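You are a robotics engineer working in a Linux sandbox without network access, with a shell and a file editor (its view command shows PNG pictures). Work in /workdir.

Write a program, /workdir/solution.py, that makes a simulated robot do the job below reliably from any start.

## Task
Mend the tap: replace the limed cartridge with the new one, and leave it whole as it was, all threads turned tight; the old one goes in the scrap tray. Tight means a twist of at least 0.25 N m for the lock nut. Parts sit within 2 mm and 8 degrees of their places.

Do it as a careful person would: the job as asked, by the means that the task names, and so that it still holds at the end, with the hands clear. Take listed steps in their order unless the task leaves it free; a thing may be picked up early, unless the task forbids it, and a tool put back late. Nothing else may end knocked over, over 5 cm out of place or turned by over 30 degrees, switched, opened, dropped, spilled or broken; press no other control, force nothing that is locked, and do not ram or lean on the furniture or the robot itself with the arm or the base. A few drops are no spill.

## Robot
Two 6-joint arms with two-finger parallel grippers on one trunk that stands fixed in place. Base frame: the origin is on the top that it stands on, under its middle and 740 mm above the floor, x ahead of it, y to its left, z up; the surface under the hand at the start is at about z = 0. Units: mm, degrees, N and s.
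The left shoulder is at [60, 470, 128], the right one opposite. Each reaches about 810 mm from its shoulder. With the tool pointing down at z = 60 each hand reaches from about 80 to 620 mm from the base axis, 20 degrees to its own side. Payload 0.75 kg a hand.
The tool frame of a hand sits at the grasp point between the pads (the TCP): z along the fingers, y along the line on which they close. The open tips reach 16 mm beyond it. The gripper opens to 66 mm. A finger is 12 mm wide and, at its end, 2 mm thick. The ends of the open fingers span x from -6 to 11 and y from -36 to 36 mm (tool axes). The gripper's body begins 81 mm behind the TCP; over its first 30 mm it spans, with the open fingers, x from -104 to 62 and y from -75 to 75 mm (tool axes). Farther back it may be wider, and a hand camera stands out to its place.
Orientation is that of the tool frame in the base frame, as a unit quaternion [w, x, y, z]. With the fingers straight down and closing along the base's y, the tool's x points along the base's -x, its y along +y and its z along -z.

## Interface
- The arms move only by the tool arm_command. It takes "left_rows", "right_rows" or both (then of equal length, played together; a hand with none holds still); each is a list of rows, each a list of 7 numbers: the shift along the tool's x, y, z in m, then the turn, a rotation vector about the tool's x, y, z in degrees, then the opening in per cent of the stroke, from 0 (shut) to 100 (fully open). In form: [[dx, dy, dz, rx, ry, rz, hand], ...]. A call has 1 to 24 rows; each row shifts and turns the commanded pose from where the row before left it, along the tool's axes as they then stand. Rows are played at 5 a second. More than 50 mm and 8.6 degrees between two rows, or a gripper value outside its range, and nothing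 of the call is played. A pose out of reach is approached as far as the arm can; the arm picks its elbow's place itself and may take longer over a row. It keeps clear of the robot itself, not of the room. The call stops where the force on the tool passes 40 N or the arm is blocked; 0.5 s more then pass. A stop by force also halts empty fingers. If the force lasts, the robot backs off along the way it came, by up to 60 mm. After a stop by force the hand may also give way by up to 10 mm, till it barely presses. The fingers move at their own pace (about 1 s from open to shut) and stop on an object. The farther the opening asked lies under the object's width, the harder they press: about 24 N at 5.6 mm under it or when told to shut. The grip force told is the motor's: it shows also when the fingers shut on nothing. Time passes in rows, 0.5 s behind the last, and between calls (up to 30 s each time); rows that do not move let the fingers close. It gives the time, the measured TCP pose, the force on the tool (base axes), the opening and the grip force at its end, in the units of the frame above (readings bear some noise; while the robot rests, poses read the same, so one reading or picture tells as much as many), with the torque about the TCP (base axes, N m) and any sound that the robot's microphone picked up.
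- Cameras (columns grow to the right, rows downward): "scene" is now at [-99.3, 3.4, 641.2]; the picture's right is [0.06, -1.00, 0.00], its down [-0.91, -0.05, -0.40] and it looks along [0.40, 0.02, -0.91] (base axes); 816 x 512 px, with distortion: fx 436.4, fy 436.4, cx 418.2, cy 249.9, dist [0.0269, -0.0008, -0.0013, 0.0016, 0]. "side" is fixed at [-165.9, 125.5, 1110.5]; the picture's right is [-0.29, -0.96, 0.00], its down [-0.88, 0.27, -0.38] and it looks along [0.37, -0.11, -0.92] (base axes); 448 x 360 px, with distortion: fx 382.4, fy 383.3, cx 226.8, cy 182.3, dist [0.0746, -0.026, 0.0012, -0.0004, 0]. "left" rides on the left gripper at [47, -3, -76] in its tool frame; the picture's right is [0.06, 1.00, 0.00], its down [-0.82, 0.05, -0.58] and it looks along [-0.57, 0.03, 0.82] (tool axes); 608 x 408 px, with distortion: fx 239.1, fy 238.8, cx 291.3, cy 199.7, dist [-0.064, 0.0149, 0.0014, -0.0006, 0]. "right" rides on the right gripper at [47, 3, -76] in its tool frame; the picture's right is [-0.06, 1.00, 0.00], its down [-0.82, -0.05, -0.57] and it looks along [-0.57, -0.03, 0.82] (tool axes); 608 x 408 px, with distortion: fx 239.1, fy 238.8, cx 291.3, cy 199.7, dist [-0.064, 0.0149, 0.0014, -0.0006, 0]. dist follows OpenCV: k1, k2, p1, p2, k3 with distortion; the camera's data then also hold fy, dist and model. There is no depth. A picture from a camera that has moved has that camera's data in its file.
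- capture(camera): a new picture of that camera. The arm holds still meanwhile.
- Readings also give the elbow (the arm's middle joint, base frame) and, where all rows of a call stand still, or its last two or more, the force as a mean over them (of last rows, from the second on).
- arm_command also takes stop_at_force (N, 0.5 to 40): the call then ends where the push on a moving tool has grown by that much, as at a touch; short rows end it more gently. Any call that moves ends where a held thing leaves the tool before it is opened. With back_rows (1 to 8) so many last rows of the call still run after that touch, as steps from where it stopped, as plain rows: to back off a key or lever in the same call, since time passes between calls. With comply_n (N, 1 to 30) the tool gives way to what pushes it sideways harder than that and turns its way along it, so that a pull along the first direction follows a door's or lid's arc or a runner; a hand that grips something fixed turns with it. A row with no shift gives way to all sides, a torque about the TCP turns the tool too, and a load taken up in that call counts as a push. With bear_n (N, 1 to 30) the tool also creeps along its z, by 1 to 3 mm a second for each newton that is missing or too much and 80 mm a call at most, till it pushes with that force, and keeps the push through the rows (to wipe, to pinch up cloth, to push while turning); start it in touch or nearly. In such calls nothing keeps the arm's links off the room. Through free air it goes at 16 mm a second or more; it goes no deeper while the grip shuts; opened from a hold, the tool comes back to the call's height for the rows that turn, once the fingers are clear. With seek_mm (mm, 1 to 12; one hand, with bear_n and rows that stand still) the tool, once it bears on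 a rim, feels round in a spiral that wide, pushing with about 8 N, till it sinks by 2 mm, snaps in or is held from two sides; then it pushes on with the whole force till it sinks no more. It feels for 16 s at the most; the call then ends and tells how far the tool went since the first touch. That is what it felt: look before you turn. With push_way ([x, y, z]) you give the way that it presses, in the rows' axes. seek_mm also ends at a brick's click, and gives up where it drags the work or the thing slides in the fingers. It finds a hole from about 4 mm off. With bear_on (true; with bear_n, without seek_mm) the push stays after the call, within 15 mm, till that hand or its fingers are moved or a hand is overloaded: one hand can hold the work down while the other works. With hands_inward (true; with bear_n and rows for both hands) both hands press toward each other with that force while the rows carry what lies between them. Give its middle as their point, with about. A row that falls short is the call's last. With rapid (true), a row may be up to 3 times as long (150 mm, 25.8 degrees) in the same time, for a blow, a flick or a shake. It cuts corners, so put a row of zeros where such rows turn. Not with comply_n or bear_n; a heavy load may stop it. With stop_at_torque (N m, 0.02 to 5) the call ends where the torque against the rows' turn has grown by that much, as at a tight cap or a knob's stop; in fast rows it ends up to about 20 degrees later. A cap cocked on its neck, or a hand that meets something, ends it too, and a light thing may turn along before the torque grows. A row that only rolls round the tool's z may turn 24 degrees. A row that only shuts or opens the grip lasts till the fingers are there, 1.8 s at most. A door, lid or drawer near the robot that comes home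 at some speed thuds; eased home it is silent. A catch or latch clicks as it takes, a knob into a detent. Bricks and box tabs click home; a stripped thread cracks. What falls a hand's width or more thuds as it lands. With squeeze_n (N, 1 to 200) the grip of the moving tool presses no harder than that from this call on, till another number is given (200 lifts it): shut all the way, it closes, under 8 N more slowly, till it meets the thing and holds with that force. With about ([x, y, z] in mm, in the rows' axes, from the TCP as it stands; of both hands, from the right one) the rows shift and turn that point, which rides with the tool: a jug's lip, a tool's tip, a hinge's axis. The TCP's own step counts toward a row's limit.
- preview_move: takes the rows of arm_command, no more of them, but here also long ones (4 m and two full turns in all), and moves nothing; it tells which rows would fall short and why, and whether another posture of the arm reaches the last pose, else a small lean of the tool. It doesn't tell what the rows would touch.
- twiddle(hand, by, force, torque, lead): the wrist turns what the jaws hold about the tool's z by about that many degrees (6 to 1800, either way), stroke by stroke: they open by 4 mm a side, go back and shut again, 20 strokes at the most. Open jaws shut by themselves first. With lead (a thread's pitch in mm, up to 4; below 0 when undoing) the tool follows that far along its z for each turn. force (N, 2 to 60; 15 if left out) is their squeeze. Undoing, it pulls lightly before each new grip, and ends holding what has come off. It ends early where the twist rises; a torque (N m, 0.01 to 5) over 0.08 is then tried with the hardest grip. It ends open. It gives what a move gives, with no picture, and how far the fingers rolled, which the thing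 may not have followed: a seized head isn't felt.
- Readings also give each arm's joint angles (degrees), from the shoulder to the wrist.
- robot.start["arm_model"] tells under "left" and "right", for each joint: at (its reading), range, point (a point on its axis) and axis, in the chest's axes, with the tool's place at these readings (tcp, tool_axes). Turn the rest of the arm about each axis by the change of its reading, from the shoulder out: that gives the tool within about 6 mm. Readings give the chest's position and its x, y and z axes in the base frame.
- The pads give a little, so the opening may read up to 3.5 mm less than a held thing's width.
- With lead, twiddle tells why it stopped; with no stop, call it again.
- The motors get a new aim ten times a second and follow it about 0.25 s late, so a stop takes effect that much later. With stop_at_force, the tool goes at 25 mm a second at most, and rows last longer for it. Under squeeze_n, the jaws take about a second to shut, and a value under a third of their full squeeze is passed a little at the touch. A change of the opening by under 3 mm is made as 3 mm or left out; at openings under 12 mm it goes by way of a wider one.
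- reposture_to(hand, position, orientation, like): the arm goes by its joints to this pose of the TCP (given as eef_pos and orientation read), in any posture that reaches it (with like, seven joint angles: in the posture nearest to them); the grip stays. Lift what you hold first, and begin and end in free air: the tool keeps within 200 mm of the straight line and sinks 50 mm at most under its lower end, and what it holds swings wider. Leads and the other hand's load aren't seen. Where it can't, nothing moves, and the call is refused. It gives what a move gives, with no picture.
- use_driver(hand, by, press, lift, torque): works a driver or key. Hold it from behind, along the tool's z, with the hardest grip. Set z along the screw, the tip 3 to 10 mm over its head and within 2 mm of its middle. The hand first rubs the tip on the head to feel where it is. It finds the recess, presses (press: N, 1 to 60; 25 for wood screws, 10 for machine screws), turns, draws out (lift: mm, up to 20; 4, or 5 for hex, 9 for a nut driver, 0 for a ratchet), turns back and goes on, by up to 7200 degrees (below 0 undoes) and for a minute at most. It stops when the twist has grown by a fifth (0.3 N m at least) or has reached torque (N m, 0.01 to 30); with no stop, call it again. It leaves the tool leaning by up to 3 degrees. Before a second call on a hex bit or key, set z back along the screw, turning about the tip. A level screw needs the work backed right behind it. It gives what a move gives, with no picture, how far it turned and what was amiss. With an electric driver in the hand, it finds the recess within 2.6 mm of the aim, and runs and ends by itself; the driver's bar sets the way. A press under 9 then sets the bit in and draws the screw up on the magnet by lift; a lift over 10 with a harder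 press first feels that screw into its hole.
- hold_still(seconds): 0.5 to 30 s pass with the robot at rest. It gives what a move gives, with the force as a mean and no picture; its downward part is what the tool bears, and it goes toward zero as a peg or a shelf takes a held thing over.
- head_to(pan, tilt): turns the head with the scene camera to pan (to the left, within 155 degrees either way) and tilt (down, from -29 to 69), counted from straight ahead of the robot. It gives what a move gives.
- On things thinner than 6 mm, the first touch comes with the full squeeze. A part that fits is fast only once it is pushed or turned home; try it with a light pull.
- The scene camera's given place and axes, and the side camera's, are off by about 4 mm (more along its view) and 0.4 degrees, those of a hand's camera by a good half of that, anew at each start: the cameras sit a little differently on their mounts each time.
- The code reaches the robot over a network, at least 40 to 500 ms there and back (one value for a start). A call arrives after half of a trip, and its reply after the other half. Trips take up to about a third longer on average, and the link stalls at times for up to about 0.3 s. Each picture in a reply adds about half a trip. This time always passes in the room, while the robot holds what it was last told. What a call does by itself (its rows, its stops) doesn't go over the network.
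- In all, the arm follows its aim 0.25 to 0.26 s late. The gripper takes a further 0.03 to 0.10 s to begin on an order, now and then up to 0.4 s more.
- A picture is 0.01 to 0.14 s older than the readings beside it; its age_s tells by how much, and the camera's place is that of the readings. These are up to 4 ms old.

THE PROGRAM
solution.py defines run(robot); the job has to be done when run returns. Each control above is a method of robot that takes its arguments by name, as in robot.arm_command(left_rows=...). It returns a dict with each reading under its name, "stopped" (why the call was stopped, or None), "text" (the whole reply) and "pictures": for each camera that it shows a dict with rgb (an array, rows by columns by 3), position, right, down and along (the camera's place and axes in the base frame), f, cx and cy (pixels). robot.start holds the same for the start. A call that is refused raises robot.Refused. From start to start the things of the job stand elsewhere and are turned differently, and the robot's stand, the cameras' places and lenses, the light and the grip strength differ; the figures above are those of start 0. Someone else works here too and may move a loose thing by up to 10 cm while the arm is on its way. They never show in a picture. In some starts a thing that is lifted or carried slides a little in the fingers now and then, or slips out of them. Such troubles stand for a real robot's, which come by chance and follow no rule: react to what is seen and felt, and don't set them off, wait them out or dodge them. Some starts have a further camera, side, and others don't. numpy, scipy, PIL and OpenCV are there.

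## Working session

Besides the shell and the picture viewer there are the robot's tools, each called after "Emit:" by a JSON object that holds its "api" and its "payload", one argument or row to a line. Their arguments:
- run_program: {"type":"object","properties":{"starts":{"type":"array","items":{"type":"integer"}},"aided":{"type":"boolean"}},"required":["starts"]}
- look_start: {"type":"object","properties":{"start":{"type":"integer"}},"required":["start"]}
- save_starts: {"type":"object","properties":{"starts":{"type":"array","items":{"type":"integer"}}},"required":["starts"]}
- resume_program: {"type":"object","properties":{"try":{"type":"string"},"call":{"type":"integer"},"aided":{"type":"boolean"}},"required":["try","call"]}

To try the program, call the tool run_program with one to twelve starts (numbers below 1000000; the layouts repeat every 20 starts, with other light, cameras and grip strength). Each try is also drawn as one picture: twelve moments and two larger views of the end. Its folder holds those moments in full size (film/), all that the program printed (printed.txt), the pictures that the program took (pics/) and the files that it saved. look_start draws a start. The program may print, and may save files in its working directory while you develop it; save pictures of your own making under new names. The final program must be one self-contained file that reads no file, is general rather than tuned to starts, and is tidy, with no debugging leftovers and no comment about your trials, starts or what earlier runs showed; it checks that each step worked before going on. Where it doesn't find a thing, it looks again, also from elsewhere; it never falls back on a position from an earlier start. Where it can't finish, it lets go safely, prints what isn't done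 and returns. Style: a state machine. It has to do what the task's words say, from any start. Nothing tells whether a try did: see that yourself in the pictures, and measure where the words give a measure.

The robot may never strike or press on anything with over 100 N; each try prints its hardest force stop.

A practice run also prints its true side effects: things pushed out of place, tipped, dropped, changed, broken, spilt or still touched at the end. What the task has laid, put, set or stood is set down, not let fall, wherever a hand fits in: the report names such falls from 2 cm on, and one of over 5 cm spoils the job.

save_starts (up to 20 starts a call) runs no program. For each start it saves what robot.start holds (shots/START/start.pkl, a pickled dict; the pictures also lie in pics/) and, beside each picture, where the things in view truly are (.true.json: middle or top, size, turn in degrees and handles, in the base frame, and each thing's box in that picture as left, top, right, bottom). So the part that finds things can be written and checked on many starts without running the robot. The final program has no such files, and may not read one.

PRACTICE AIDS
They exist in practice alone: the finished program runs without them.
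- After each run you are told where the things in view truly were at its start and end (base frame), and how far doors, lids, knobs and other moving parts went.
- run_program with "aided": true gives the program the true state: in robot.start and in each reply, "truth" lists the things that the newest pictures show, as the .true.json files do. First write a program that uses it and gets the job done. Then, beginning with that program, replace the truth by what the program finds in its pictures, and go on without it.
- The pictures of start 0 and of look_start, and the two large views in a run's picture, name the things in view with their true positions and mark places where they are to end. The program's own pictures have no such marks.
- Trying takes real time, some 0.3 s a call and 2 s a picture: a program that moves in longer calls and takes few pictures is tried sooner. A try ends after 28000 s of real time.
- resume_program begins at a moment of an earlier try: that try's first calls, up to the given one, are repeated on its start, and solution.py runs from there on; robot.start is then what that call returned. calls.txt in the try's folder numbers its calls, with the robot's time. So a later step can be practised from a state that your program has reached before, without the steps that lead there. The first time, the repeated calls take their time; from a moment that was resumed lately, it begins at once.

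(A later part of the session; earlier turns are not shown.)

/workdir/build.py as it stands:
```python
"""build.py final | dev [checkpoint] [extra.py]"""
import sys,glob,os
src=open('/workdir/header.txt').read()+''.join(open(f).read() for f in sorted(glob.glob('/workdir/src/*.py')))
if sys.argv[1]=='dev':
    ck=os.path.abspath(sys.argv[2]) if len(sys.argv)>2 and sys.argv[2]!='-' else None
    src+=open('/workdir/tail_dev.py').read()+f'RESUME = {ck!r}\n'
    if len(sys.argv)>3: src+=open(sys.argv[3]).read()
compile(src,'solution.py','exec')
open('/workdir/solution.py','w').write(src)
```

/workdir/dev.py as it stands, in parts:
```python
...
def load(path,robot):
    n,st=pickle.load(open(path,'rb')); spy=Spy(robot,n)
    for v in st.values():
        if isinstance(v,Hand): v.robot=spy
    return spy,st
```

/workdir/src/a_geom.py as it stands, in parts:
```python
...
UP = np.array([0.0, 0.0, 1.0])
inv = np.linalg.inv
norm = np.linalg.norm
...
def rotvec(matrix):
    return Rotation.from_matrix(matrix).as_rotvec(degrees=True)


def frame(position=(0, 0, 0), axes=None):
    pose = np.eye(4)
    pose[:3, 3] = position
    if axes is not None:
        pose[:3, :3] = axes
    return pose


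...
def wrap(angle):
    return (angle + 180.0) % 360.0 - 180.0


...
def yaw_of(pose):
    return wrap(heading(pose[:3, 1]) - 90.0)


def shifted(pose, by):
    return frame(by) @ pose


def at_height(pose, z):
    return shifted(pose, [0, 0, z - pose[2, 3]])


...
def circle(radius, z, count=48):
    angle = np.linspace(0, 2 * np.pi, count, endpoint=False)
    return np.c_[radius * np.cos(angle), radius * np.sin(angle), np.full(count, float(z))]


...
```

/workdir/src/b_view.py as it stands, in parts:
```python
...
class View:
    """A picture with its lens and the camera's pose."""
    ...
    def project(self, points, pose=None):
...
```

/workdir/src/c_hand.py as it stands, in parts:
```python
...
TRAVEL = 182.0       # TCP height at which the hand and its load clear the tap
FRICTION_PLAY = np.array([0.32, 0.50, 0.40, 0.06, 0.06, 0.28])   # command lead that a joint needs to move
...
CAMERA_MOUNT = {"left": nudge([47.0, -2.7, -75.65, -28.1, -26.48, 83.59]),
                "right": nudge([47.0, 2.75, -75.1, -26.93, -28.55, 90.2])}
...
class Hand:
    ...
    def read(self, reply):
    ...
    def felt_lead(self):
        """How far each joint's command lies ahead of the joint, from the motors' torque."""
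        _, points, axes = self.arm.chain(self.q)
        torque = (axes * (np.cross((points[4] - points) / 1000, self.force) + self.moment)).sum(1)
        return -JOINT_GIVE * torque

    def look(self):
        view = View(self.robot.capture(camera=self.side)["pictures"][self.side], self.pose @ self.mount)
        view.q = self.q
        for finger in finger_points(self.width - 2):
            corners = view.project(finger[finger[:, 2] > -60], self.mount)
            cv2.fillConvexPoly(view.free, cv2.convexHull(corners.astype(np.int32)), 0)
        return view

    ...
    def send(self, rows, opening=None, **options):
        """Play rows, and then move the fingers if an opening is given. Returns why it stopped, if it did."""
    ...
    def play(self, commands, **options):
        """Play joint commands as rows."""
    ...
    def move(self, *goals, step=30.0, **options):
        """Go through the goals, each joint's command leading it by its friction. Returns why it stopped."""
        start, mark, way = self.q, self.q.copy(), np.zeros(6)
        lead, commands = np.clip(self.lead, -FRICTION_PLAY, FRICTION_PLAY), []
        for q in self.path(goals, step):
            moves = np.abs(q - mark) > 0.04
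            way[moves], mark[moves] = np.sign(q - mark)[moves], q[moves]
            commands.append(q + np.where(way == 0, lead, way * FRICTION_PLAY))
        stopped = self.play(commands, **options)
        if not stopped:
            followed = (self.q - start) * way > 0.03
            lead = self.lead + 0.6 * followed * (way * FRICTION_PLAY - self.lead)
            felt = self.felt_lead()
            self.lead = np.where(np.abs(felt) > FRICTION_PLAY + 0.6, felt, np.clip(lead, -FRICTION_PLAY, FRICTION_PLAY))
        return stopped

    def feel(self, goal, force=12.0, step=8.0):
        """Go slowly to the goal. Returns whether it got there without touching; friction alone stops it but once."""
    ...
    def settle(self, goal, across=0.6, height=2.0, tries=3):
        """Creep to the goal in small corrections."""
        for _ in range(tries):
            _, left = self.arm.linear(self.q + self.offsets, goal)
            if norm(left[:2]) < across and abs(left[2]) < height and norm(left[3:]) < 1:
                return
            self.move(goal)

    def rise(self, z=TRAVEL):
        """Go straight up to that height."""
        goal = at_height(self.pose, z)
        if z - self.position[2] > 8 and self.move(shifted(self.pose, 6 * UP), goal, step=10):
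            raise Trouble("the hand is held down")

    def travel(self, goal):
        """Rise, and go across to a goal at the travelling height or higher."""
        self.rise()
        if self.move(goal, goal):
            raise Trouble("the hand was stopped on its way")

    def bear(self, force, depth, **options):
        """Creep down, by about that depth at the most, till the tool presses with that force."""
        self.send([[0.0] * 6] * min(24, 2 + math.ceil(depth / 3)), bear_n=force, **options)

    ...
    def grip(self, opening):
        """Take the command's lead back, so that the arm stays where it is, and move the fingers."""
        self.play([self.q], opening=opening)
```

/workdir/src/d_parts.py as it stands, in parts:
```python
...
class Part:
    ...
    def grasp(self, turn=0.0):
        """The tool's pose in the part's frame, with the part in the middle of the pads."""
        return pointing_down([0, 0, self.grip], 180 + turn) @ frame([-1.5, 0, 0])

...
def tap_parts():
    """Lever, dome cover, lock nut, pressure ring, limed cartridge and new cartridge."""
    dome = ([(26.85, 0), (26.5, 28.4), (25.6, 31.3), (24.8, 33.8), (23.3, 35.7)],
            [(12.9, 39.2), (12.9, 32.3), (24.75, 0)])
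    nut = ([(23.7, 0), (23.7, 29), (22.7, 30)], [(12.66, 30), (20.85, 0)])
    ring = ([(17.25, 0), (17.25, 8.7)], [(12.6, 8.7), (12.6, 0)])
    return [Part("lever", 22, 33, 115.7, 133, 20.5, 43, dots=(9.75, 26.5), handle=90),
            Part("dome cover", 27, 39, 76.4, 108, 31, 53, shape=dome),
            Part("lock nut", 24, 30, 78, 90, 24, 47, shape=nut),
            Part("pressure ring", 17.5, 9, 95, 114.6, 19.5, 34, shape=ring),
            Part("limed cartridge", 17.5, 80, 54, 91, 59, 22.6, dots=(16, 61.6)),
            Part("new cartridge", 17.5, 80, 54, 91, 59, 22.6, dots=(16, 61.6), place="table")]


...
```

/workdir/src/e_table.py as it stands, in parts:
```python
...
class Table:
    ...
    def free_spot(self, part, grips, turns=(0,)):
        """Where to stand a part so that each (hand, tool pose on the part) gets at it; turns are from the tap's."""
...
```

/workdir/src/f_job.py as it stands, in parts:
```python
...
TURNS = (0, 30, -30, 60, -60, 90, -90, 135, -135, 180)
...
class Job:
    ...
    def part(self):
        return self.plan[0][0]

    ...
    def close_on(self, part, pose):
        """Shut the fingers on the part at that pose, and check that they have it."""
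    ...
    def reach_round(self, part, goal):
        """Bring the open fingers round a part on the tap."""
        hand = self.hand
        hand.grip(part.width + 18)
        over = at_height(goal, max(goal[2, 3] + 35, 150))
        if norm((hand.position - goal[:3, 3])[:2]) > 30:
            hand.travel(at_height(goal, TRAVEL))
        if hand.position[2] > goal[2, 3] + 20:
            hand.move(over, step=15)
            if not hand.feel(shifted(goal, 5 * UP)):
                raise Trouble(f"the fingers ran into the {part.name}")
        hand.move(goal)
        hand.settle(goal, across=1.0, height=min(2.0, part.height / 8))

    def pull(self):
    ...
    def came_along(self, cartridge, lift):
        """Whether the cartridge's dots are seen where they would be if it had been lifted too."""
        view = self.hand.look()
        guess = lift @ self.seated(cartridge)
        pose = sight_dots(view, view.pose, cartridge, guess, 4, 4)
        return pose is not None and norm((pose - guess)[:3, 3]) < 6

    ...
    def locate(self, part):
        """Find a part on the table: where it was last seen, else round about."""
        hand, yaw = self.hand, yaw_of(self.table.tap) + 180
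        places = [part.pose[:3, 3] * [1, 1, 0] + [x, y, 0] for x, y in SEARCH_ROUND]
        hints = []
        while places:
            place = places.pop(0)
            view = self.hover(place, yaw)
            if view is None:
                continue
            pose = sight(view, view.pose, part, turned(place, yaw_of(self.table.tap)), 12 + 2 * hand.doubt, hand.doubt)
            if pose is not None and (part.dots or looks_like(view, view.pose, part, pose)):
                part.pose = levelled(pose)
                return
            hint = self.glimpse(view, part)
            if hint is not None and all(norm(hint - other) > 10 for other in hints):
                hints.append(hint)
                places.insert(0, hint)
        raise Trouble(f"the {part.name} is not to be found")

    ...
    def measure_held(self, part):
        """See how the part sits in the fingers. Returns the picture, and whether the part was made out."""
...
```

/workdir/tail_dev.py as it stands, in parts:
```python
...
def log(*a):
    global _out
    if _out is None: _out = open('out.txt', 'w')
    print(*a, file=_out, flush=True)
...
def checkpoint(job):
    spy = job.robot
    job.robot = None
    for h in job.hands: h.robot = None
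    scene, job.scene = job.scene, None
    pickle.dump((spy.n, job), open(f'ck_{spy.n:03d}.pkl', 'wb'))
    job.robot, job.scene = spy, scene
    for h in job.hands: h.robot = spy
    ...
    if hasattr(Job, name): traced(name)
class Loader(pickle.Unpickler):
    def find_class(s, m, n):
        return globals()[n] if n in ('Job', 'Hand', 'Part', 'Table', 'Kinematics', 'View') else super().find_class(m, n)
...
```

```bash
cd /workdir; cut -c1-170 runs/029_start12/out.txt | head -100
```

```text
== pull pressure ring (call 94, t=182)
 [95] l13  [-1. 0.2 158.7][0.5 0.3] y-179.7 F=[-2  5 -1] Mz=-0.07 w=64.4  
  [96] LOOK pressure ring=[  4.6   0.1 100. ]/-89.0
      sight_dots limed cartridge: [0.1 -0.1 53.7][0. 0.] y1.2
 [97] l1 opening=52 [-1.1 0.2 158.9][0.5 0.2] y-179.7 F=[ 0  1 -2] Mz=-0.02 w=51.5  
 [98] l1  [-2.2 -1.2 150.2][0.3 -0.2] y-179.8 F=[ 0 -1  2] Mz=0.07 w=51.5  
 [99] l4 sforce=12 [-1.6 -0. 120.1][0. -0.3] y-179.6 F=[ 0 -1  2] Mz=0.0 w=51.5  
 [100] l1  [-1.3 -0.2 114.7][-0.2 0.2] y-179.6 F=[1 0 2] Mz=-0.05 w=51.5  
 [101] l1 opening=0 [-1.4 -0.2 114.3][-0.3 0.2] y-179.5 F=[0 2 0] Mz=-0.01 w=33.8  
 [102] l6 sforce=16 [-1.4 0. 137.6][-0.5 0.8] y-179.5 F=[ 0 -1 -3] Mz=0.02 w=33.8  
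  [103] LOOK pressure ring=[  4.5   0.2 123. ]/-89.0
      sight_dots limed cartridge: [8.6 -8.6 78.][0.2 -0.6] y51.9
 [104] l5  [-1.3 0.2 183.4][-0.5 0.8] y-179.5 F=[-1  0 -3] Mz=-0.04 w=33.8  
== park pressure ring (call 104, t=195)
  [105] LOOK pressure ring=[  4.5   0.2 169. ]/-89.0
      sight_round pressure ring: [1.5 -0.1 19.2][-0. -0.3] y-180.0 (0.75, 0.9, True)
 [106] l13  [107.1 312.6 178.2][-0.6 -1.2] y-179.5 F=[-5 -1 -1] Mz=0.06 w=33.8  
 [107] l10 sforce=12 [111.4 312.8 32.6][0.3 -0.] y-179.4 F=[1 0 2] Mz=0.07 w=33.8  
 [108] l10 bear_n=2 [111.3 312.6 23.7][0.3 0.] y-179.5 F=[1 0 1] Mz=0.04 w=33.8  
 [109] l1 opening=52 [110.9 312.7 23.2][0.1 0.1] y-179.5 F=[-2  2  1] Mz=0.0 w=51.9  
 [110] l17  [110.2 312.5 178.8][-0.2 0.1] y-179.3 F=[ 0  0 -4] Mz=0.06 w=51.9  
== pull limed cartridge (call 110, t=213)
 [111] l1 opening=40.6 [110.1 312.3 179.1][-0.2 0.1] y-179.4 F=[1 1 0] Mz=0.03 w=40.9  
 [112] l13  [-3.5 0.5 179.][0.3 1.4] y180.0 F=[-2  5 -2] Mz=-0.08 w=40.9  
 [113] l2  [-3.5 -0.9 148.6][-0.1 0.] y-179.6 F=[ 0 -1  2] Mz=0.08 w=40.9  
 [114] l4 sforce=12 [-1.6 -0.9 118.2][-0.1 -0.1] y-179.7 F=[ 0 -1  2] Mz=0.04 w=40.9  
 [115] l1  [-0.7 -0. 112.1][0.2 0.2] y-179.6 F=[ 0 -1  3] Mz=-0.06 w=40.9  
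 [116] l1 opening=0 [-1.1 0.1 111.3][0. 0.3] y-179.5 F=[0 1 0] Mz=0.01 w=22.6  
 [117] l9 sforce=16 [-1.1 1.6 152.1][-0.2 0.9] y-179.4 F=[ 1  0 -4] Mz=-0.06 w=22.6  
 [118] l4  [-0.5 0.5 177.][-0.5 1.6] y-179.4 F=[ 0  0 -3] Mz=0.04 w=22.6  
== scrap limed cartridge (call 118, t=227)
  [119] LOOK limed cartridge=[  4.5   1.2 159. ]/-89.0
      sight_dots limed cartridge: [0.8 -0.2 57.5][0. 0.] y179.1
 [120] l24  [-58.4 -69.1 183.4][0.2 0.4] y-49.5 F=[ 0  6 -2] Mz=-0.09 w=22.6  
 [121] l10  [-79.4 -95.1 184.6][0.3 -0.3] y-0.6 F=[ 0  8 -2] Mz=-0.1 w=22.6  
 [122] l8 sforce=12 [-81.6 -96.8 69.7][0.1 -0.2] y-0.6 F=[ 1 -1  1] Mz=-0.08 w=22.6  
 [123] l10 bear_n=2 [-81.8 -96.7 58.1][0. -0.1] y-0.7 F=[0 1 9] Mz=-0.1 w=22.6  
 [124] l1 opening=40.6 [-80.2 -101.1 71.][0.5 -1.7] y-0.7 F=[ 1 -1 -3] Mz=0.0 w=40.7  
 [125] l12  [-79.8 -101.3 200.8][0.9 -4.2] y-0.6 F=[ 0  0 -2] Mz=0.04 w=40.7  
 [126] l22  [77.6 353.5 283.5][-0.6 -3.1] y-45.0 F=[-3 -1 -4] Mz=0.07 w=40.7  
== fetch limed cartridge (call 126, t=253)
 [127] r1 opening=66 [66.8 -589.5 324.2][-0.9 -0.3] y0.5 F=[0 1 0] Mz=0.01 w=65.9  
 [128] r20  [-90.9 -81.5 171.8][0.5 -1.4] y120.4 F=[ -1 -10  -3] Mz=-0.06 w=65.9  
  [129] LOOK limed cartridge=[ -73.5 -104.8   40. ]/82.0
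      sight_dots limed cartridge: [-74.1 -95. -0.2][0. 0.] y175.3
 [130] r2  [-90.6 -80.1 179.4][0.5 -1.8] y120.4 F=[ -1 -10  -4] Mz=-0.06 w=65.9  
 [131] r22  [-72.3 -93.6 177.3][-0.1 -0.3] y-4.4 F=[ 2 10  3] Mz=0.04 w=65.9  
 [132] r4 sforce=12 [-70.8 -93.7 119.7][0. 0.3] y-4.9 F=[1 3 2] Mz=0.09 w=65.9  
  [133] LOOK limed cartridge=[ -73.5 -104.8   40. ]/82.0
      sight_dots limed cartridge: [-71.8 -96.8 -7.7][0. 0.] y175.2
 [134] r1 opening=40.6 [-70.9 -93.8 119.6][0. 0.3] y-5.0 F=[1 1 1] Mz=0.03 w=41.0  
 [135] r4 sforce=12 [-71.2 -97. 75.8][0. 0.3] y-4.9 F=[-1  2  3] Mz=-0.05 w=41.0  
  [136] LOOK limed cartridge=[ -73.5 -104.8   40. ]/82.0
      sight_dots limed cartridge: [-73.4 -97.8 -8.3][0. 0.] y175.8
 [137] r3 sforce=12 [-71.9 -98.9 56.5][0.2 -0.4] y-4.3 F=[-1  0  2] Mz=-0.06 w=41.0  
 [138] r1  [-71.5 -97. 50.8][0.3 0.] y-4.2 F=[0 0 3] Mz=-0.04 w=41.0  
 [139] r1  [-72.5 -98.7 48.2][-0.3 -0.1] y-4.2 F=[ 1  6 -1] Mz=-0.07 w=41.0  
 [140] r1  [-72.1 -99.1 48.3][-0.1 -0.3] y-4.2 F=[ 1  2 -1] Mz=0.05 w=41.0  
 [141] r1 opening=0 [-72.1 -98.2 48.4][-0.1 0.] y-4.2 F=[1 6 1] Mz=-0.01 w=33.6  
!! TROUBLE Trouble the fingers missed the limed cartridge
== recover limed cartridge (call 141, t=278)
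 [142] r1 opening=47.6 [-72.2 -97.4 47.5][-0. 0.3] y-4.2 F=[1 2 0] Mz=0.02 w=47.7  
 [143] r14  [-72.7 -97.8 179.6][-0.1 0.1] y-4.1 F=[-2 -5 -3] Mz=0.04 w=47.7  
== fetch limed cartridge (call 143, t=283)
 [144] r1 opening=66 [-73. -99. 179.9][-0.1 -0.2] y-4.1 F=[-1 -4 -2] Mz=-0.03 w=65.5  
 [145] r22  [-82.7 -81.3 186.6][0.1 0.5] y120.1 F=[ -1 -10  -2] Mz=-0.1 w=65.5  
  [146] LOOK limed cartridge=[ -72.5 -103.8   40. ]/82.0
      sight_dots limed cartridge: [-73. -94. 0.1][0. 0.] y175.2
 [147] r22  [-72.5 -93.2 179.5][0.1 -0.3] y-4.6 F=[ 2 11  2] Mz=0.07 w=65.5  
 [148] r5 sforce=12 [-71.6 -94.6 116.6][-0. -0.3] y-5.1 F=[-1  1  1] Mz=0.09 w=65.5  
  [149] LOOK limed cartridge=[ -72.5 -103.8   40. ]/82.0
      sight_dots limed cartridge: [-72.3 -96. -7.6][0. 0.] y175.2
 [150] r1 opening=40.6 [-71.4 -94.8 114.7][-0. -0.4] y-5.1 F=[0 0 0] Mz=0.0 w=40.7  
 [151] r3 sforce=12 [-70.5 -95.5 71.6][-0.4 -0.2] y-5.1 F=[0 1 2] Mz=-0.05 w=40.7  
  [152] LOOK limed cartridge=[ -72.5 -103.8   40. ]/82.0
      sight_dots limed cartridge: [-73.8 -97.2 -8.3][0. 0.] y175.2
 [153] r2 sforce=12 [-72.6 -98.9 55.][-0. -0.4] y-4.7 F=[1 2 1] Mz=0.04 w=40.7  
 [154] r1  [-72.4 -98.3 50.4][0. -0.1] y-4.7 F=[1 1 1] Mz=0.03 w=40.7  
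 [155] r1  [-72.4 -97.6 48.5][0.1 -0.] y-4.7 F=[-1 -4  1] Mz=0.08 w=40.7  
 [156] r1  [-72.6 -97.3 49.7][0. -0.] y-4.7 F=[ 0  2 -2] Mz=0.07 w=40.7  
 [157] r1 opening=0 [-72.9 -98. 50.][-0.1 -0.2] y-4.7 F=[-1 -5  0] Mz=-0.02 w=33.4  
!! TROUBLE Trouble the fingers missed the limed cartridge
== recover limed cartridge (call 157, t=308)
 [158] r1 opening=47.4 [-73. -98.9 50.2][-0.1 -0.5] y-4.7 F=[-1 -5 -1] Mz=0.0 w=47.5  
 [159] r14  [-73.9 -97.7 181.9][-0.2 -0.3] y-4.6 F=[-2 -9 -3] Mz=0.04 w=47.5  
== fetch limed cartridge (call 159, t=312)
 [160] r1 opening=66 [-73.9 -97.6 182.1][-0.2 -0.3] y-4.6 F=[0 1 0] Mz=-0.04 w=65.9  
 [161] r22  [-82.8 -79.9 182.3][-0.1 -0.4] y120.0 F=[-1 -9 -3] Mz=-0.07 w=65.9  
  [162] LOOK limed cartridge=[ -73.5 -103.8   40. ]/82.0
      sight_dots limed cartridge: [-73.4 -94.4 -0.6][0. 0.] y175.4
 [163] r22  [-72.6 -93.3 179.2][0.1 -0.3] y-4.0 F=[1 5 0] Mz=0.06 w=65.9  
 [164] r5 sforce=12 [-71.7 -94.5 122.2][0.1 0.4] y-4.9 F=[1 1 2] Mz=-0.02 w=65.9  
  [165] LOOK limed cartridge=[ -73.5 -103.8   40. ]/82.0
      sight_dots limed cartridge: [-71.8 -96.3 -8.2][0. 0.] y175.3
 [166] r1 opening=40.6 [-71.5 -93.7 121.9][0.2 0.6] y-4.9 F=[0 2 0] Mz=-0.01 w=41.0  
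 [167] r4 sforce=12 [-70.7 -95.7 72.5][-0.2 0.4] y-4.8 F=[-1  1  2] Mz=-0.09 w=41.0  
  [168] LOOK limed cartridge=[ -73.5 -103.8   40. ]/82.0
      sight_dots limed cartridge: [-73.5 -97.4 -8.3][0. 0.] y175.3
 [169] r2 sforce=12 [-72.5 -99.8 54.9][-0.1 -0.3] y-4.8 F=[ 0 -4  0] Mz=0.05 w=41.0  
 [170] r1  [-72.2 -97.2 49.8][-0.1 -0.4] y-4.8 F=[-1 -7  0] Mz=-0.03 w=41.0  
```

```bash
cd /workdir && cat > x1.py <<'EOF'
def EXTRA(job):
    h=job.hand; part=job.old
    job.measure_held(part)
    spot=job.table.free_spot(part, [(h, inv(part.held)), (job.helper, part.grasp())], TURNS)
    goal=spot@inv(part.held)
    h.travel(at_height(goal,TRAVEL)); h.feel(shifted(goal,12*UP),step=15)
    for k,(f,d) in enumerate([(2,24),(2,24),(5,24),(2,40)]):
        h.bear(f,d); log('lead',h.lead, h.reply['text'][-400:].replace('\n',' | ') if k==0 else '')
        h.send([[0.0]*6]*2); log('lead',h.lead)
        h.send([[0.0]*6]*2); log('lead',h.lead)
        h.play([h.q]); log('lead',h.lead,h.felt_lead())
        h.lead=h.felt_lead()
        h.move(shifted(goal,25*UP)); h.move(shifted(goal,12*UP))
    h.bear(2,24); log('lead',h.lead)
    h.send([[0.0]*6],opening=41); log('lead',h.lead)
    h.rise()
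    job.look_round=lambda: None
EOF
python3 build.py dev runs/029_start12/ck_118.pkl x1.py
```

```text
(no output)
```

Emit:
{"api": "resume_program", "payload": {
  "try": "029_start12",
  "call": 118,
  "aided": true
}}

```text
start 12: the program crashed; ended at 227 s after 0 calls; force stops 0; side effects: mx limed is still touched; picture: runs/030_start12/film.png
truly, at the start (base frame, mm): cartridge middle [82.0, 215.0, 40.0], turned 89.0 degrees; dome cover middle [238.0, 120.0, 95.0], turned -90.0 degrees; tap lever middle [204.0, 120.0, 132.0], turned -90.0 degrees; scrap tray top [168.0, -110.0, 4.0], turned -97.0 degrees; toilet roll middle [418.0, -500.0, 49.0], turned -11.0 degrees; leaflet middle [507.0, 131.0, 133.0], turned -102.0 degrees; airer arm middle [498.0, -220.0, 6.0], turned 6.0 degrees
truly, at the end (base frame, mm): cartridge middle [82.0, 215.0, 40.0], turned 89.0 degrees; pressure ring middle [350.0, 432.0, 5.0], turned -74.0 degrees; dome cover middle [361.0, 323.0, 19.0], turned -90.0 degrees; tap lever middle [244.0, 262.0, 17.0], turned -90.0 degrees; lock nut middle [362.0, 227.0, 15.0], turned -36.0 degrees; limed cartridge middle [238.0, 120.0, 159.0], turned -89.0 degrees; scrap tray top [168.0, -110.0, 4.0], turned -97.0 degrees; leaflet middle [507.0, 131.0, 133.0], turned -102.0 degrees; scrap tray middle [168.0, -110.0, 15.0], turned -97.0 degrees; toilet roll middle [418.0, -500.0, 49.0], turned -11.0 degrees; airer arm middle [498.0, -220.0, 6.0], turned 6.0 degrees
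Traceback (most recent call last):
  File "solution.py", line 1508, in run
    n, JOB = Loader(open(RESUME, 'rb')).load(); JOB.robot = Spy(robot, n)
             ~~~~~~~~~~~~~~~~~~~~~~~~~~~~~~~^^
AttributeError: 'Job' object has no attribute 'g'
```

```bash
cd /workdir; cut -c1-470 runs/030_start12/out.txt | head -100
```

```text
cut: runs/030_start12/out.txt: No such file or directory
```

```bash
cd /workdir && python3 - <<'EOF'
s=open('tail_dev.py').read()
s=s.replace("    job.robot = None\n    for h","    job.robot = None; job.__dict__.pop('look_round', None)\n    for h")
s=s.replace("class Loader","Job.g = lambda s: None\nclass Loader")
open('tail_dev.py','w').write(s)
EOF
python3 build.py dev runs/029_start12/ck_118.pkl x1.py
```

```text
(no output)
```

Emit:
{"api": "resume_program", "payload": {
  "try": "029_start12",
  "call": 118,
  "aided": true
}}

```text
start 12: the program ran to its end; ended at 278 s after 31 calls; force stops 0; side effects: none; picture: runs/031_start12/film.png
truly, at the start (base frame, mm): cartridge middle [82.0, 215.0, 40.0], turned 89.0 degrees; dome cover middle [238.0, 120.0, 95.0], turned -90.0 degrees; tap lever middle [204.0, 120.0, 132.0], turned -90.0 degrees; scrap tray top [168.0, -110.0, 4.0], turned -97.0 degrees; toilet roll middle [418.0, -500.0, 49.0], turned -11.0 degrees; leaflet middle [507.0, 131.0, 133.0], turned -102.0 degrees; airer arm middle [498.0, -220.0, 6.0], turned 6.0 degrees
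truly, at the end (base frame, mm): cartridge middle [82.0, 215.0, 40.0], turned 89.0 degrees; pressure ring middle [350.0, 432.0, 5.0], turned -74.0 degrees; dome cover middle [361.0, 323.0, 19.0], turned -90.0 degrees; tap lever middle [244.0, 262.0, 17.0], turned -90.0 degrees; lock nut middle [362.0, 227.0, 15.0], turned -36.0 degrees; limed cartridge middle [157.0, 25.0, 40.0], turned 95.0 degrees; scrap tray top [168.0, -110.0, 4.0], turned -97.0 degrees; scrap tray middle [168.0, -110.0, 15.0], turned -97.0 degrees; toilet roll middle [418.0, -500.0, 49.0], turned -11.0 degrees; leaflet middle [507.0, 131.0, 133.0], turned -102.0 degrees; airer arm middle [498.0, -220.0, 6.0], turned 6.0 degrees
```

```bash
cd /workdir; cut -c1-470 runs/031_start12/out.txt | head -100
```

```text
  [119] LOOK limed cartridge=[  4.5   0.2 159. ]/-89.0
      sight_dots limed cartridge: [2.3 -0.1 57.6][0. 0.] y178.8
 [120] l24  [-57.8 -69.4 183.8][0.3 0.1] y-49.8 F=[-2  6 -3] Mz=-0.05 w=22.4  
 [121] l10  [-77.9 -95.2 184.6][0.4 -0.2] y-0.9 F=[-1  8 -3] Mz=-0.13 w=22.4  
 [122] l8 sforce=12 [-79.8 -96.9 69.8][0.2 -0.3] y-0.9 F=[0 0 2] Mz=0.01 w=22.4  
 [123] l10 bear_n=2 [-80.1 -97.4 58.5][0.1 -0.2] y-0.9 F=[0 0 7] Mz=0.0 w=22.4  
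lead [ 0.08  1.96  1.18  0.01 -0.33 -0.01] n force: [-0.02, -0.11, -0.07] | right_moment: [-0.03, 0.0, 0.02] | right_gripper_width: 65.9 | right_grip_force: 0.0 | right_joint angles: [0.3, -19.1, 0.0, 91.0, -0.3, 108.9, -0.3] | right_elbow: [18.0, -470.1, 430.8] | left joints allow a turn about the tool's z of: [250.0, -90.0] | chest position: [-0.1, 0.0, 128.0] | chest axes: [[1.0, 0.0, 0.0], [0.0, 1.0, 0.0], [0.0, 0.0, 1.0]] | head pan, tilt: [-6.8, 64.2]
 [124] l2  [-80.1 -97.4 58.4][0.1 -0.2] y-0.9 F=[1 0 8] Mz=-0.04 w=22.4  
lead [ 0.18  2.38  1.38  0.01 -0.29  0.15]
 [125] l2  [-80.1 -97.5 58.5][0.1 -0.2] y-0.9 F=[0 0 8] Mz=-0.02 w=22.4  
lead [ 0.04  2.35  1.32  0.01 -0.33  0.07]
 [126] l1  [-79.2 -99.5 64.6][0.4 -1.] y-0.9 F=[ 0 -1 -3] Mz=-0.01 w=22.4  
lead [-0.01  0.61  0.27  0.19  0.01 -0.1 ] [ 0.1  -1.18 -0.59  0.01  0.04  0.04]
 [127] l1  [-80.3 -94.8 76.8][-0.2 0.4] y-0.7 F=[-1  0 -3] Mz=0.01 w=22.4  
 [128] l1  [-78.5 -95.3 73.3][-0.1 -0.2] y-0.8 F=[-1 -1  1] Mz=0.07 w=22.4  
 [129] l10 bear_n=2 [-77.8 -95.8 60.7][-0.1 -0.4] y-0.7 F=[ 0 -2  2] Mz=0.09 w=22.4  
lead [ 0.02  0.38  0.44 -0.09 -0.1  -0.37] 
 [130] l2  [-77.8 -95.7 60.5][-0.1 -0.3] y-0.7 F=[ 0 -1  1] Mz=0.08 w=22.4  
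lead [ 0.04  0.11  0.15 -0.1  -0.1  -0.33]
 [131] l2  [-77.7 -95.7 60.3][-0.1 -0.3] y-0.7 F=[-1  0  2] Mz=0.09 w=22.4  
lead [-0.16  0.53  0.29 -0.11 -0.07 -0.37]
 [132] l1  [-77.5 -95. 60.][-0. -0.1] y-0.7 F=[ 1 -1  0] Mz=-0.06 w=22.4  
lead [ 0.02 -0.06  0.04  0.09 -0.23 -0.01] [ 0.11 -0.24  0.06  0.03 -0.06  0.24]
 [133] l1  [-77.4 -94.6 76.2][-0.2 0.7] y-0.6 F=[ 1  0 -4] Mz=-0.04 w=22.4  
 [134] l1  [-77.3 -94.9 69.1][0. 0.3] y-0.6 F=[0 0 2] Mz=-0.06 w=22.4  
 [135] l10 bear_n=5 [-77.2 -95.7 58.3][0.1 0.1] y-0.6 F=[ 0 -1  4] Mz=-0.06 w=22.4  
lead [0.04 1.38 0.96 0.   0.08 0.24] 
 [136] l2  [-77.4 -95.7 58.3][0.1 0.1] y-0.6 F=[1 0 4] Mz=-0.07 w=22.4  
lead [ 0.27  1.33  0.87 -0.04  0.14  0.28]
 [137] l2  [-77.4 -95.7 58.3][0.1 0.1] y-0.6 F=[1 0 4] Mz=-0.05 w=22.4  
lead [ 0.25  1.3   0.91 -0.03  0.1   0.2 ]
 [138] l1  [-77.9 -95.6 58.5][-0.1 0.1] y-0.5 F=[ 1 -1 -2] Mz=0.0 w=22.4  
lead [ 0.02  0.01  0.01 -0.21 -0.09 -0.  ] [ 0.19 -0.92 -0.34 -0.01 -0.03 -0.  ]
 [139] l1  [-78.6 -94.4 77.7][0. 0.2] y-0.7 F=[ 1  0 -3] Mz=0.08 w=22.4  
 [140] l1  [-79.2 -95.9 69.6][-0.1 0.4] y-0.9 F=[0 0 1] Mz=0.04 w=22.4  
 [141] l16 bear_n=2 [-79.6 -95.7 58.5][-0.2 0.6] y-0.9 F=[0 0 2] Mz=0.02 w=22.4  
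lead [ 0.07  0.59  0.41 -0.03  0.15 -0.08] 
 [142] l2  [-79.7 -95.6 58.4][-0.2 0.6] y-0.9 F=[ 1 -1  2] Mz=0.06 w=22.4  
lead [ 0.18  0.48  0.45  0.03  0.15 -0.23]
 [143] l2  [-79.7 -95.6 58.4][-0.2 0.6] y-0.9 F=[0 0 2] Mz=0.09 w=22.4  
lead [ 0.19  0.8   0.59 -0.07  0.12 -0.36]
 [144] l1  [-79.7 -96.2 58.6][-0.2 0.4] y-0.9 F=[ 1 -3 -2] Mz=-0.02 w=22.4  
lead [ 0.01  0.04 -0.03 -0.07  0.21  0.02] [ 0.2  -1.   -0.18 -0.01 -0.08  0.07]
 [145] l1  [-79. -93.8 74.7][-0.3 1.] y-0.6 F=[ 0 -1 -4] Mz=-0.06 w=22.4  
 [146] l1  [-78.8 -96.1 67.1][-0. 0.1] y-0.9 F=[ 1 -1  1] Mz=0.08 w=22.4  
 [147] l10 bear_n=2 [-78.9 -95.6 58.3][-0. 0.1] y-1.0 F=[ 0 -1  6] Mz=0.06 w=22.4  
lead [ 0.01  1.87  1.24 -0.06 -0.19 -0.25]
 [148] l1 opening=41 [-78.6 -94.7 55.9][-0.1 0.5] y-1.1 F=[-1  3  2] Mz=0.1 w=40.5  
lead [ 0.08  0.9   0.14 -0.08  0.07 -0.4 ]
 [149] l14  [-78.7 -93. 181.8][0.1 0.5] y-0.9 F=[ 0 -1 -3] Mz=0.02 w=40.5  
```

```bash
cd /workdir && python3 - <<'EOF'
p='src/c_hand.py'; s=open(p).read()
s=s.replace('''        """Take the command's lead back, so that the arm stays where it is, and move the fingers."""
        self.play([self.q], opening=opening)
''','''        """Move the fingers. Before they shut, the command's lead is taken back, so that the arm does not creep on."""
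        command = self.q if opening == 0 else self.q + self.lead
        self.play([command], opening=opening)
        self.reckon(command - self.q)
''')
s=s.replace('''            lead = self.lead + 0.6 * followed * (way * FRICTION_PLAY - self.lead)
            felt = self.felt_lead()
            self.lead = np.where(np.abs(felt) > FRICTION_PLAY + 0.6, felt, np.clip(lead, -FRICTION_PLAY, FRICTION_PLAY))
''','''            self.reckon(self.lead + 0.6 * followed * (way * FRICTION_PLAY - self.lead))
''')
s=s.replace('''    def look(self):''','''    def reckon(self, lead):
        """Trust a reckoned lead, within the friction's play, unless the torque shows a push."""
        felt = self.felt_lead()
        self.lead = np.where(np.abs(felt) > FRICTION_PLAY + 0.6, felt, np.clip(lead, -FRICTION_PLAY, FRICTION_PLAY))

    def look(self):''')
open(p,'w').write(s)
p='src/d_parts.py'; s=open(p).read()
s=s.replace('54, 91, 59, 22.6','54, 91, 62, 22.6')
open(p,'w').write(s)
p='src/f_job.py'; s=open(p).read()
s=s.replace("norm((pose - guess)[:3, 3]) < 6","norm((pose - guess)[:3, 3]) < 6 and abs(wrap(yaw_of(pose) - yaw_of(guess))) < 20")
s=s.replace('''        hand, yaw = self.hand, yaw_of(self.table.tap) + 180
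        places =''','''        hand, yaw = self.hand, yaw_of(part.pose) + 180
        places =''')
s=s.replace('''            hand.move(goal)
            hand.settle(goal, across=1.0, tries=2)
        self.close_on(part, part.pose)''','''            hand.move(goal)
            hand.settle(goal, across=1.2, height=1.8)
        self.close_on(part, part.pose)''')
open(p,'w').write(s)
EOF
python3 build.py dev runs/029_start12/ck_118.pkl
```

```text
(no output)
```

Emit:
{"api": "resume_program", "payload": {
  "try": "029_start12",
  "call": 118,
  "aided": true
}}

```text
start 12: the program ran to its end; ended at 399 s after 109 calls; force stops 0; side effects: none; picture: runs/032_start12/film.png
truly, at the start (base frame, mm): cartridge middle [82.0, 215.0, 40.0], turned 89.0 degrees; dome cover middle [238.0, 120.0, 95.0], turned -90.0 degrees; tap lever middle [204.0, 120.0, 132.0], turned -90.0 degrees; scrap tray top [168.0, -110.0, 4.0], turned -97.0 degrees; toilet roll middle [418.0, -500.0, 49.0], turned -11.0 degrees; leaflet middle [507.0, 131.0, 133.0], turned -102.0 degrees; airer arm middle [498.0, -220.0, 6.0], turned 6.0 degrees
truly, at the end (base frame, mm): cartridge middle [82.0, 215.0, 40.0], turned 89.0 degrees; pressure ring middle [350.0, 432.0, 5.0], turned -74.0 degrees; dome cover middle [361.0, 323.0, 19.0], turned -90.0 degrees; tap lever middle [244.0, 262.0, 17.0], turned -90.0 degrees; lock nut middle [362.0, 227.0, 15.0], turned -36.0 degrees; limed cartridge middle [158.0, 29.0, 40.0], turned 112.0 degrees; scrap tray top [168.0, -110.0, 4.0], turned -97.0 degrees; toilet roll middle [418.0, -500.0, 49.0], turned -11.0 degrees; airer arm middle [498.0, -220.0, 6.0], turned 6.0 degrees; leaflet middle [507.0, 131.0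, 133.0], turned -102.0 degrees
Trouble: the fingers missed the limed cartridge.
Trouble: the fingers missed the limed cartridge.
Trouble: the fingers missed the limed cartridge.
Trouble: the fingers missed the limed cartridge.
Trouble: the fingers missed the limed cartridge.
Trouble: the fingers missed the limed cartridge.
Trouble: the fingers missed the limed cartridge.
Not done: limed cartridge to the tray, new cartridge to the tap, pressure ring to the tap, lock nut to the tap, dome cover to the tap, lever to the tap.
```

```bash
cd /workdir; grep -c . runs/032_start12/out.txt; cut -c1-170 runs/032_start12/out.txt | grep -v '^ \[.*\] [lr][0-9]* *\(sforce=12\)\? *\[.*w=[0-9.]* *$' | head -150
```

```text
153
== scrap limed cartridge (call 118, t=227)
  [119] LOOK limed cartridge=[  4.5   0.2 159. ]/-89.0
      sight_dots limed cartridge: [2.3 -0.1 57.6][0. 0.] y178.8
 [123] l10 bear_n=2 [-77.7 -96.3 58.5][0.1 0.] y-0.9 F=[ 0 -1  7] Mz=0.02 w=22.4  
 [124] l1 opening=40.6 [-77.6 -96. 56.3][-0. 0.2] y-0.9 F=[0 0 3] Mz=0.06 w=40.7  
== fetch limed cartridge (call 126, t=254)
 [127] r1 opening=66 [66.8 -589.5 324.2][-0.9 -0.3] y0.5 F=[0 0 0] Mz=-0.03 w=65.9  
  [129] LOOK limed cartridge=[-74.5 -95.8  40. ]/96.0
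      sight_dots limed cartridge: [-72.6 -88.3 -8.9][0. 0.] y-170.7
  [132] LOOK limed cartridge=[-74.5 -95.8  40. ]/96.0
      sight_dots limed cartridge: [-74.6 -88.4 -8.6][0. 0.] y-170.2
 [133] r1 opening=40.6 [-71.9 -87.5 104.7][-0.5 -0.] y9.5 F=[0 3 2] Mz=0.02 w=41.0  
  [135] LOOK limed cartridge=[-74.5 -95.8  40. ]/96.0
      sight_dots limed cartridge: [-75.6 -88.8 -8.8][0. 0.] y-170.5
 [138] r1 opening=0 [-73.9 -89.4 52.1][0.3 -0.4] y9.5 F=[ 0 -3  0] Mz=0.0 w=33.4  
!! TROUBLE Trouble the fingers missed the limed cartridge
== recover limed cartridge (call 138, t=272)
 [139] r1 opening=47.4 [-74.1 -89.7 52.1][0.2 -0.5] y9.2 F=[ 0 -4 -1] Mz=0.06 w=47.5  
== fetch limed cartridge (call 140, t=276)
 [141] r1 opening=66 [-75.1 -89.5 180.4][0.1 -0.5] y9.3 F=[-2 -9 -3] Mz=0.0 w=65.9  
  [143] LOOK limed cartridge=[-74.5 -95.8  40. ]/96.0
      sight_dots limed cartridge: [-71.8 -87.6 -8.6][0. 0.] y-170.7
  [146] LOOK limed cartridge=[-74.5 -95.8  40. ]/96.0
      sight_dots limed cartridge: [-74.5 -88.2 -8.7][0. 0.] y-170.6
 [147] r1 opening=40.6 [-70.4 -87. 105.4][-0.4 -0.3] y9.1 F=[ 0 -4  0] Mz=0.02 w=41.0  
  [149] LOOK limed cartridge=[-74.5 -95.8  40. ]/96.0
      sight_dots limed cartridge: [-75.4 -88.6 -8.7][0. 0.] y-170.3
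 [152] r1 opening=0 [-74.5 -89.3 51.7][-0.1 -0.1] y9.8 F=[0 0 1] Mz=0.03 w=33.4  
!! TROUBLE Trouble the fingers missed the limed cartridge
== recover limed cartridge (call 152, t=291)
 [153] r1 opening=47.4 [-74.5 -89.3 51.7][-0.1 -0.1] y9.8 F=[0 1 1] Mz=-0.02 w=47.5  
== fetch limed cartridge (call 154, t=296)
 [155] r1 opening=66 [-74.6 -89.9 180.7][0.1 -0.1] y9.6 F=[-2 -9 -3] Mz=0.09 w=65.9  
  [157] LOOK limed cartridge=[-74.5 -95.8  40. ]/96.0
      sight_dots limed cartridge: [-71.8 -87.3 -9.8][0. 0.] y-170.7
  [160] LOOK limed cartridge=[-74.5 -95.8  40. ]/96.0
      sight_dots limed cartridge: [-74.4 -87.9 -8.7][0. 0.] y-170.4
 [161] r1 opening=40.6 [-69.4 -87.2 106.][-0.1 -0.5] y9.2 F=[0 0 3] Mz=0.02 w=41.0  
  [163] LOOK limed cartridge=[-74.5 -95.8  40. ]/96.0
      sight_dots limed cartridge: [-75.6 -88.3 -9.3][0. 0.] y-170.4
 [166] r1 opening=0 [-75.4 -88.5 49.8][0.2 -0.3] y9.9 F=[0 0 0] Mz=0.08 w=33.4  
!! TROUBLE Trouble the fingers missed the limed cartridge
== recover limed cartridge (call 166, t=311)
 [167] r1 opening=47.4 [-75.2 -87.3 49.7][0.3 -0.] y9.9 F=[1 3 0] Mz=0.01 w=47.5  
== fetch limed cartridge (call 168, t=316)
 [169] r1 opening=66 [-76.1 -87.2 180.4][0.2 -0.3] y10.3 F=[-3 -9 -3] Mz=-0.02 w=65.9  
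  [171] LOOK limed cartridge=[-75.5 -94.8  40. ]/95.0
      sight_dots limed cartridge: [-72.4 -87.1 -9.5][0. 0.] y-170.8
  [174] LOOK limed cartridge=[-75.5 -94.8  40. ]/95.0
      sight_dots limed cartridge: [-75. -87.9 -8.4][0. 0.] y-170.6
 [175] r1 opening=40.6 [-69.6 -87.8 103.5][0.1 -0.5] y9.0 F=[0 2 2] Mz=0.1 w=41.0  
  [177] LOOK limed cartridge=[-75.5 -94.8  40. ]/95.0
      sight_dots limed cartridge: [-76. -88. -8.8][0. 0.] y-170.5
 [180] r1 opening=0 [-74. -87.7 53.1][-0.2 0.1] y9.3 F=[0 4 1] Mz=-0.03 w=33.4  
!! TROUBLE Trouble the fingers missed the limed cartridge
== recover limed cartridge (call 180, t=330)
 [181] r1 opening=47.4 [-74.2 -89.3 53.2][-0.3 -0.3] y9.3 F=[-1 -4  0] Mz=-0.06 w=47.5  
== fetch limed cartridge (call 182, t=335)
 [183] r1 opening=66 [-74.3 -88. 182.2][-0.2 -0.5] y9.1 F=[-2 -9 -4] Mz=0.04 w=65.9  
  [185] LOOK limed cartridge=[-75.5 -93.8  40. ]/104.0
      sight_dots limed cartridge: [-72.2 -86.1 -7.3][0. 0.] y-162.4
  [188] LOOK limed cartridge=[-75.5 -93.8  40. ]/104.0
      sight_dots limed cartridge: [-74.7 -85.9 -9.1][0. 0.] y-161.9
 [189] r1 opening=40.6 [-70.7 -86.8 112.1][0.1 0.3] y17.9 F=[-1  2  2] Mz=-0.05 w=41.0  
  [191] LOOK limed cartridge=[-75.5 -93.8  40. ]/104.0
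      sight_dots limed cartridge: [-76. -86.5 -9.2][0. 0.] y-162.1
 [194] r1 opening=0 [-74.5 -84.9 52.4][0.1 0.2] y18.0 F=[0 0 2] Mz=-0.01 w=33.4  
!! TROUBLE Trouble the fingers missed the limed cartridge
== recover limed cartridge (call 194, t=350)
 [195] r1 opening=47.4 [-74.7 -85.9 52.3][0. -0.1] y17.9 F=[ 0 -2  0] Mz=0.01 w=47.5  
== fetch limed cartridge (call 196, t=354)
 [197] r1 opening=66 [-75.5 -85.5 180.1][-0. -0.4] y18.1 F=[ -2 -10  -3] Mz=0.0 w=65.9  
  [199] LOOK limed cartridge=[-75.5 -92.8  40. ]/104.0
      sight_dots limed cartridge: [-72.8 -84.3 -9.2][0. 0.] y-162.6
  [202] LOOK limed cartridge=[-75.5 -92.8  40. ]/104.0
      sight_dots limed cartridge: [-75.2 -84.8 -8.8][0. 0.] y-162.4
 [203] r1 opening=40.6 [-72. -83.6 104.9][-0.1 -0.2] y17.5 F=[0 3 1] Mz=-0.09 w=41.0  
  [205] LOOK limed cartridge=[-75.5 -92.8  40. ]/104.0
      sight_dots limed cartridge: [-76.1 -85.1 -9.2][0. 0.] y-162.3
 [208] r1 opening=0 [-75.1 -85.1 52.2][-0.2 -0.1] y17.7 F=[ 0 -2 -1] Mz=0.0 w=33.4  
!! TROUBLE Trouble the fingers missed the limed cartridge
== recover limed cartridge (call 208, t=369)
 [209] r1 opening=47.4 [-75.1 -85.5 52.4][-0.2 -0.3] y17.8 F=[-2 -5 -1] Mz=0.02 w=47.5  
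== fetch limed cartridge (call 210, t=374)
 [211] r1 opening=66 [-75.4 -85.1 180.6][-0.1 -0.2] y17.7 F=[ 0 -4 -1] Mz=-0.01 w=65.9  
  [213] LOOK limed cartridge=[-75.5 -92.8  40. ]/103.0
      sight_dots limed cartridge: [-73.1 -84.6 -9.4][0. 0.] y-162.7
  [216] LOOK limed cartridge=[-75.5 -92.8  40. ]/103.0
      sight_dots limed cartridge: [-75.7 -85.2 -8.9][0. 0.] y-162.5
 [217] r1 opening=40.6 [-71.4 -84.6 102.][0. -0.5] y17.4 F=[ 0 -1  0] Mz=0.03 w=41.0  
  [219] LOOK limed cartridge=[-75.5 -92.8  40. ]/103.0
      sight_dots limed cartridge: [-76.7 -85.7 -9.3][0. 0.] y-162.4
 [224] r1 opening=0 [-74.8 -83.9 53.3][0.2 0.2] y17.6 F=[1 4 0] Mz=0.01 w=33.4  
!! TROUBLE Trouble the fingers missed the limed cartridge
== give_up limed cartridge (call 224, t=390)
 [225] r1 opening=66 [-75. -84.4 53.3][0.1 0.] y17.6 F=[ 0 -2  0] Mz=0.03 w=65.9  
```

```bash
cd /workdir && cat > t16.py <<'EOF'
from dev import *
class R:
    Refused=KeyError
ims=[]
for s in range(0,12):
    r=R(); r.start=pickle.load(open(f'shots/{s}/start.pkl','rb'))
    for side in ('left','right'):
        pic=r.start['pictures'][side]; v=View(pic)
        w,x,y,z=r.start[side+'_orientation']; T=frame(r.start[side+'_eef_pos'],Rotation.from_quat([x,y,z,w]).as_matrix())
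        M=inv(T)@v.pose
        if s<5: print(s,side,M[:3,3].round(2),rotvec(M[:3,:3]).round(2),pic['f'],pic['cx'],pic['cy'],r.start[side+'_gripper_width'])
        im=pic['rgb'][:,:,::-1].copy()
        if s<3: ims.append(im)
        for p in v.project([[x,y,16] for x in(-2,8) for y in(-33,33)],CAMERA_MOUNT[side]): cv2.circle(im,tuple(int(a) for a in p),1,(0,0,255),-1)
cv2.imwrite('v/m.png',np.vstack([np.hstack(ims[0::2]),np.hstack(ims[1::2])]))
EOF
python3 t16.py
```

```text
0 left [ 47.71  -2.69 -75.77] [-28.1  -26.49  83.54] 239.1 291.3 199.7 66.0
0 right [ 46.85   2.63 -75.07] [-26.95 -28.54  90.19] 239.1 291.3 199.7 66.0
1 left [ 47.11  -3.39 -75.57] [-28.09 -26.48  83.59] 239.1 291.3 199.7 65.9
1 right [ 46.54   2.92 -74.98] [-26.9  -28.62  90.28] 239.1 291.3 199.7 65.9
2 left [ 47.1   -2.12 -75.68] [-28.13 -26.45  83.56] 239.1 291.3 199.7 65.9
2 right [ 47.33   2.47 -75.09] [-26.88 -28.5   90.2 ] 239.1 291.3 199.7 65.9
3 left [ 46.41  -3.08 -75.61] [-28.04 -26.47  83.53] 239.1 291.3 199.7 66.1
3 right [ 47.1    2.74 -75.06] [-26.89 -28.56  90.15] 239.1 291.3 199.7 66.1
4 left [ 47.26  -2.28 -75.79] [-28.21 -26.4   83.64] 239.1 291.3 199.7 66.1
4 right [ 47.58   2.92 -75.3 ] [-27.   -28.5   90.22] 239.1 291.3 199.7 66.1
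```

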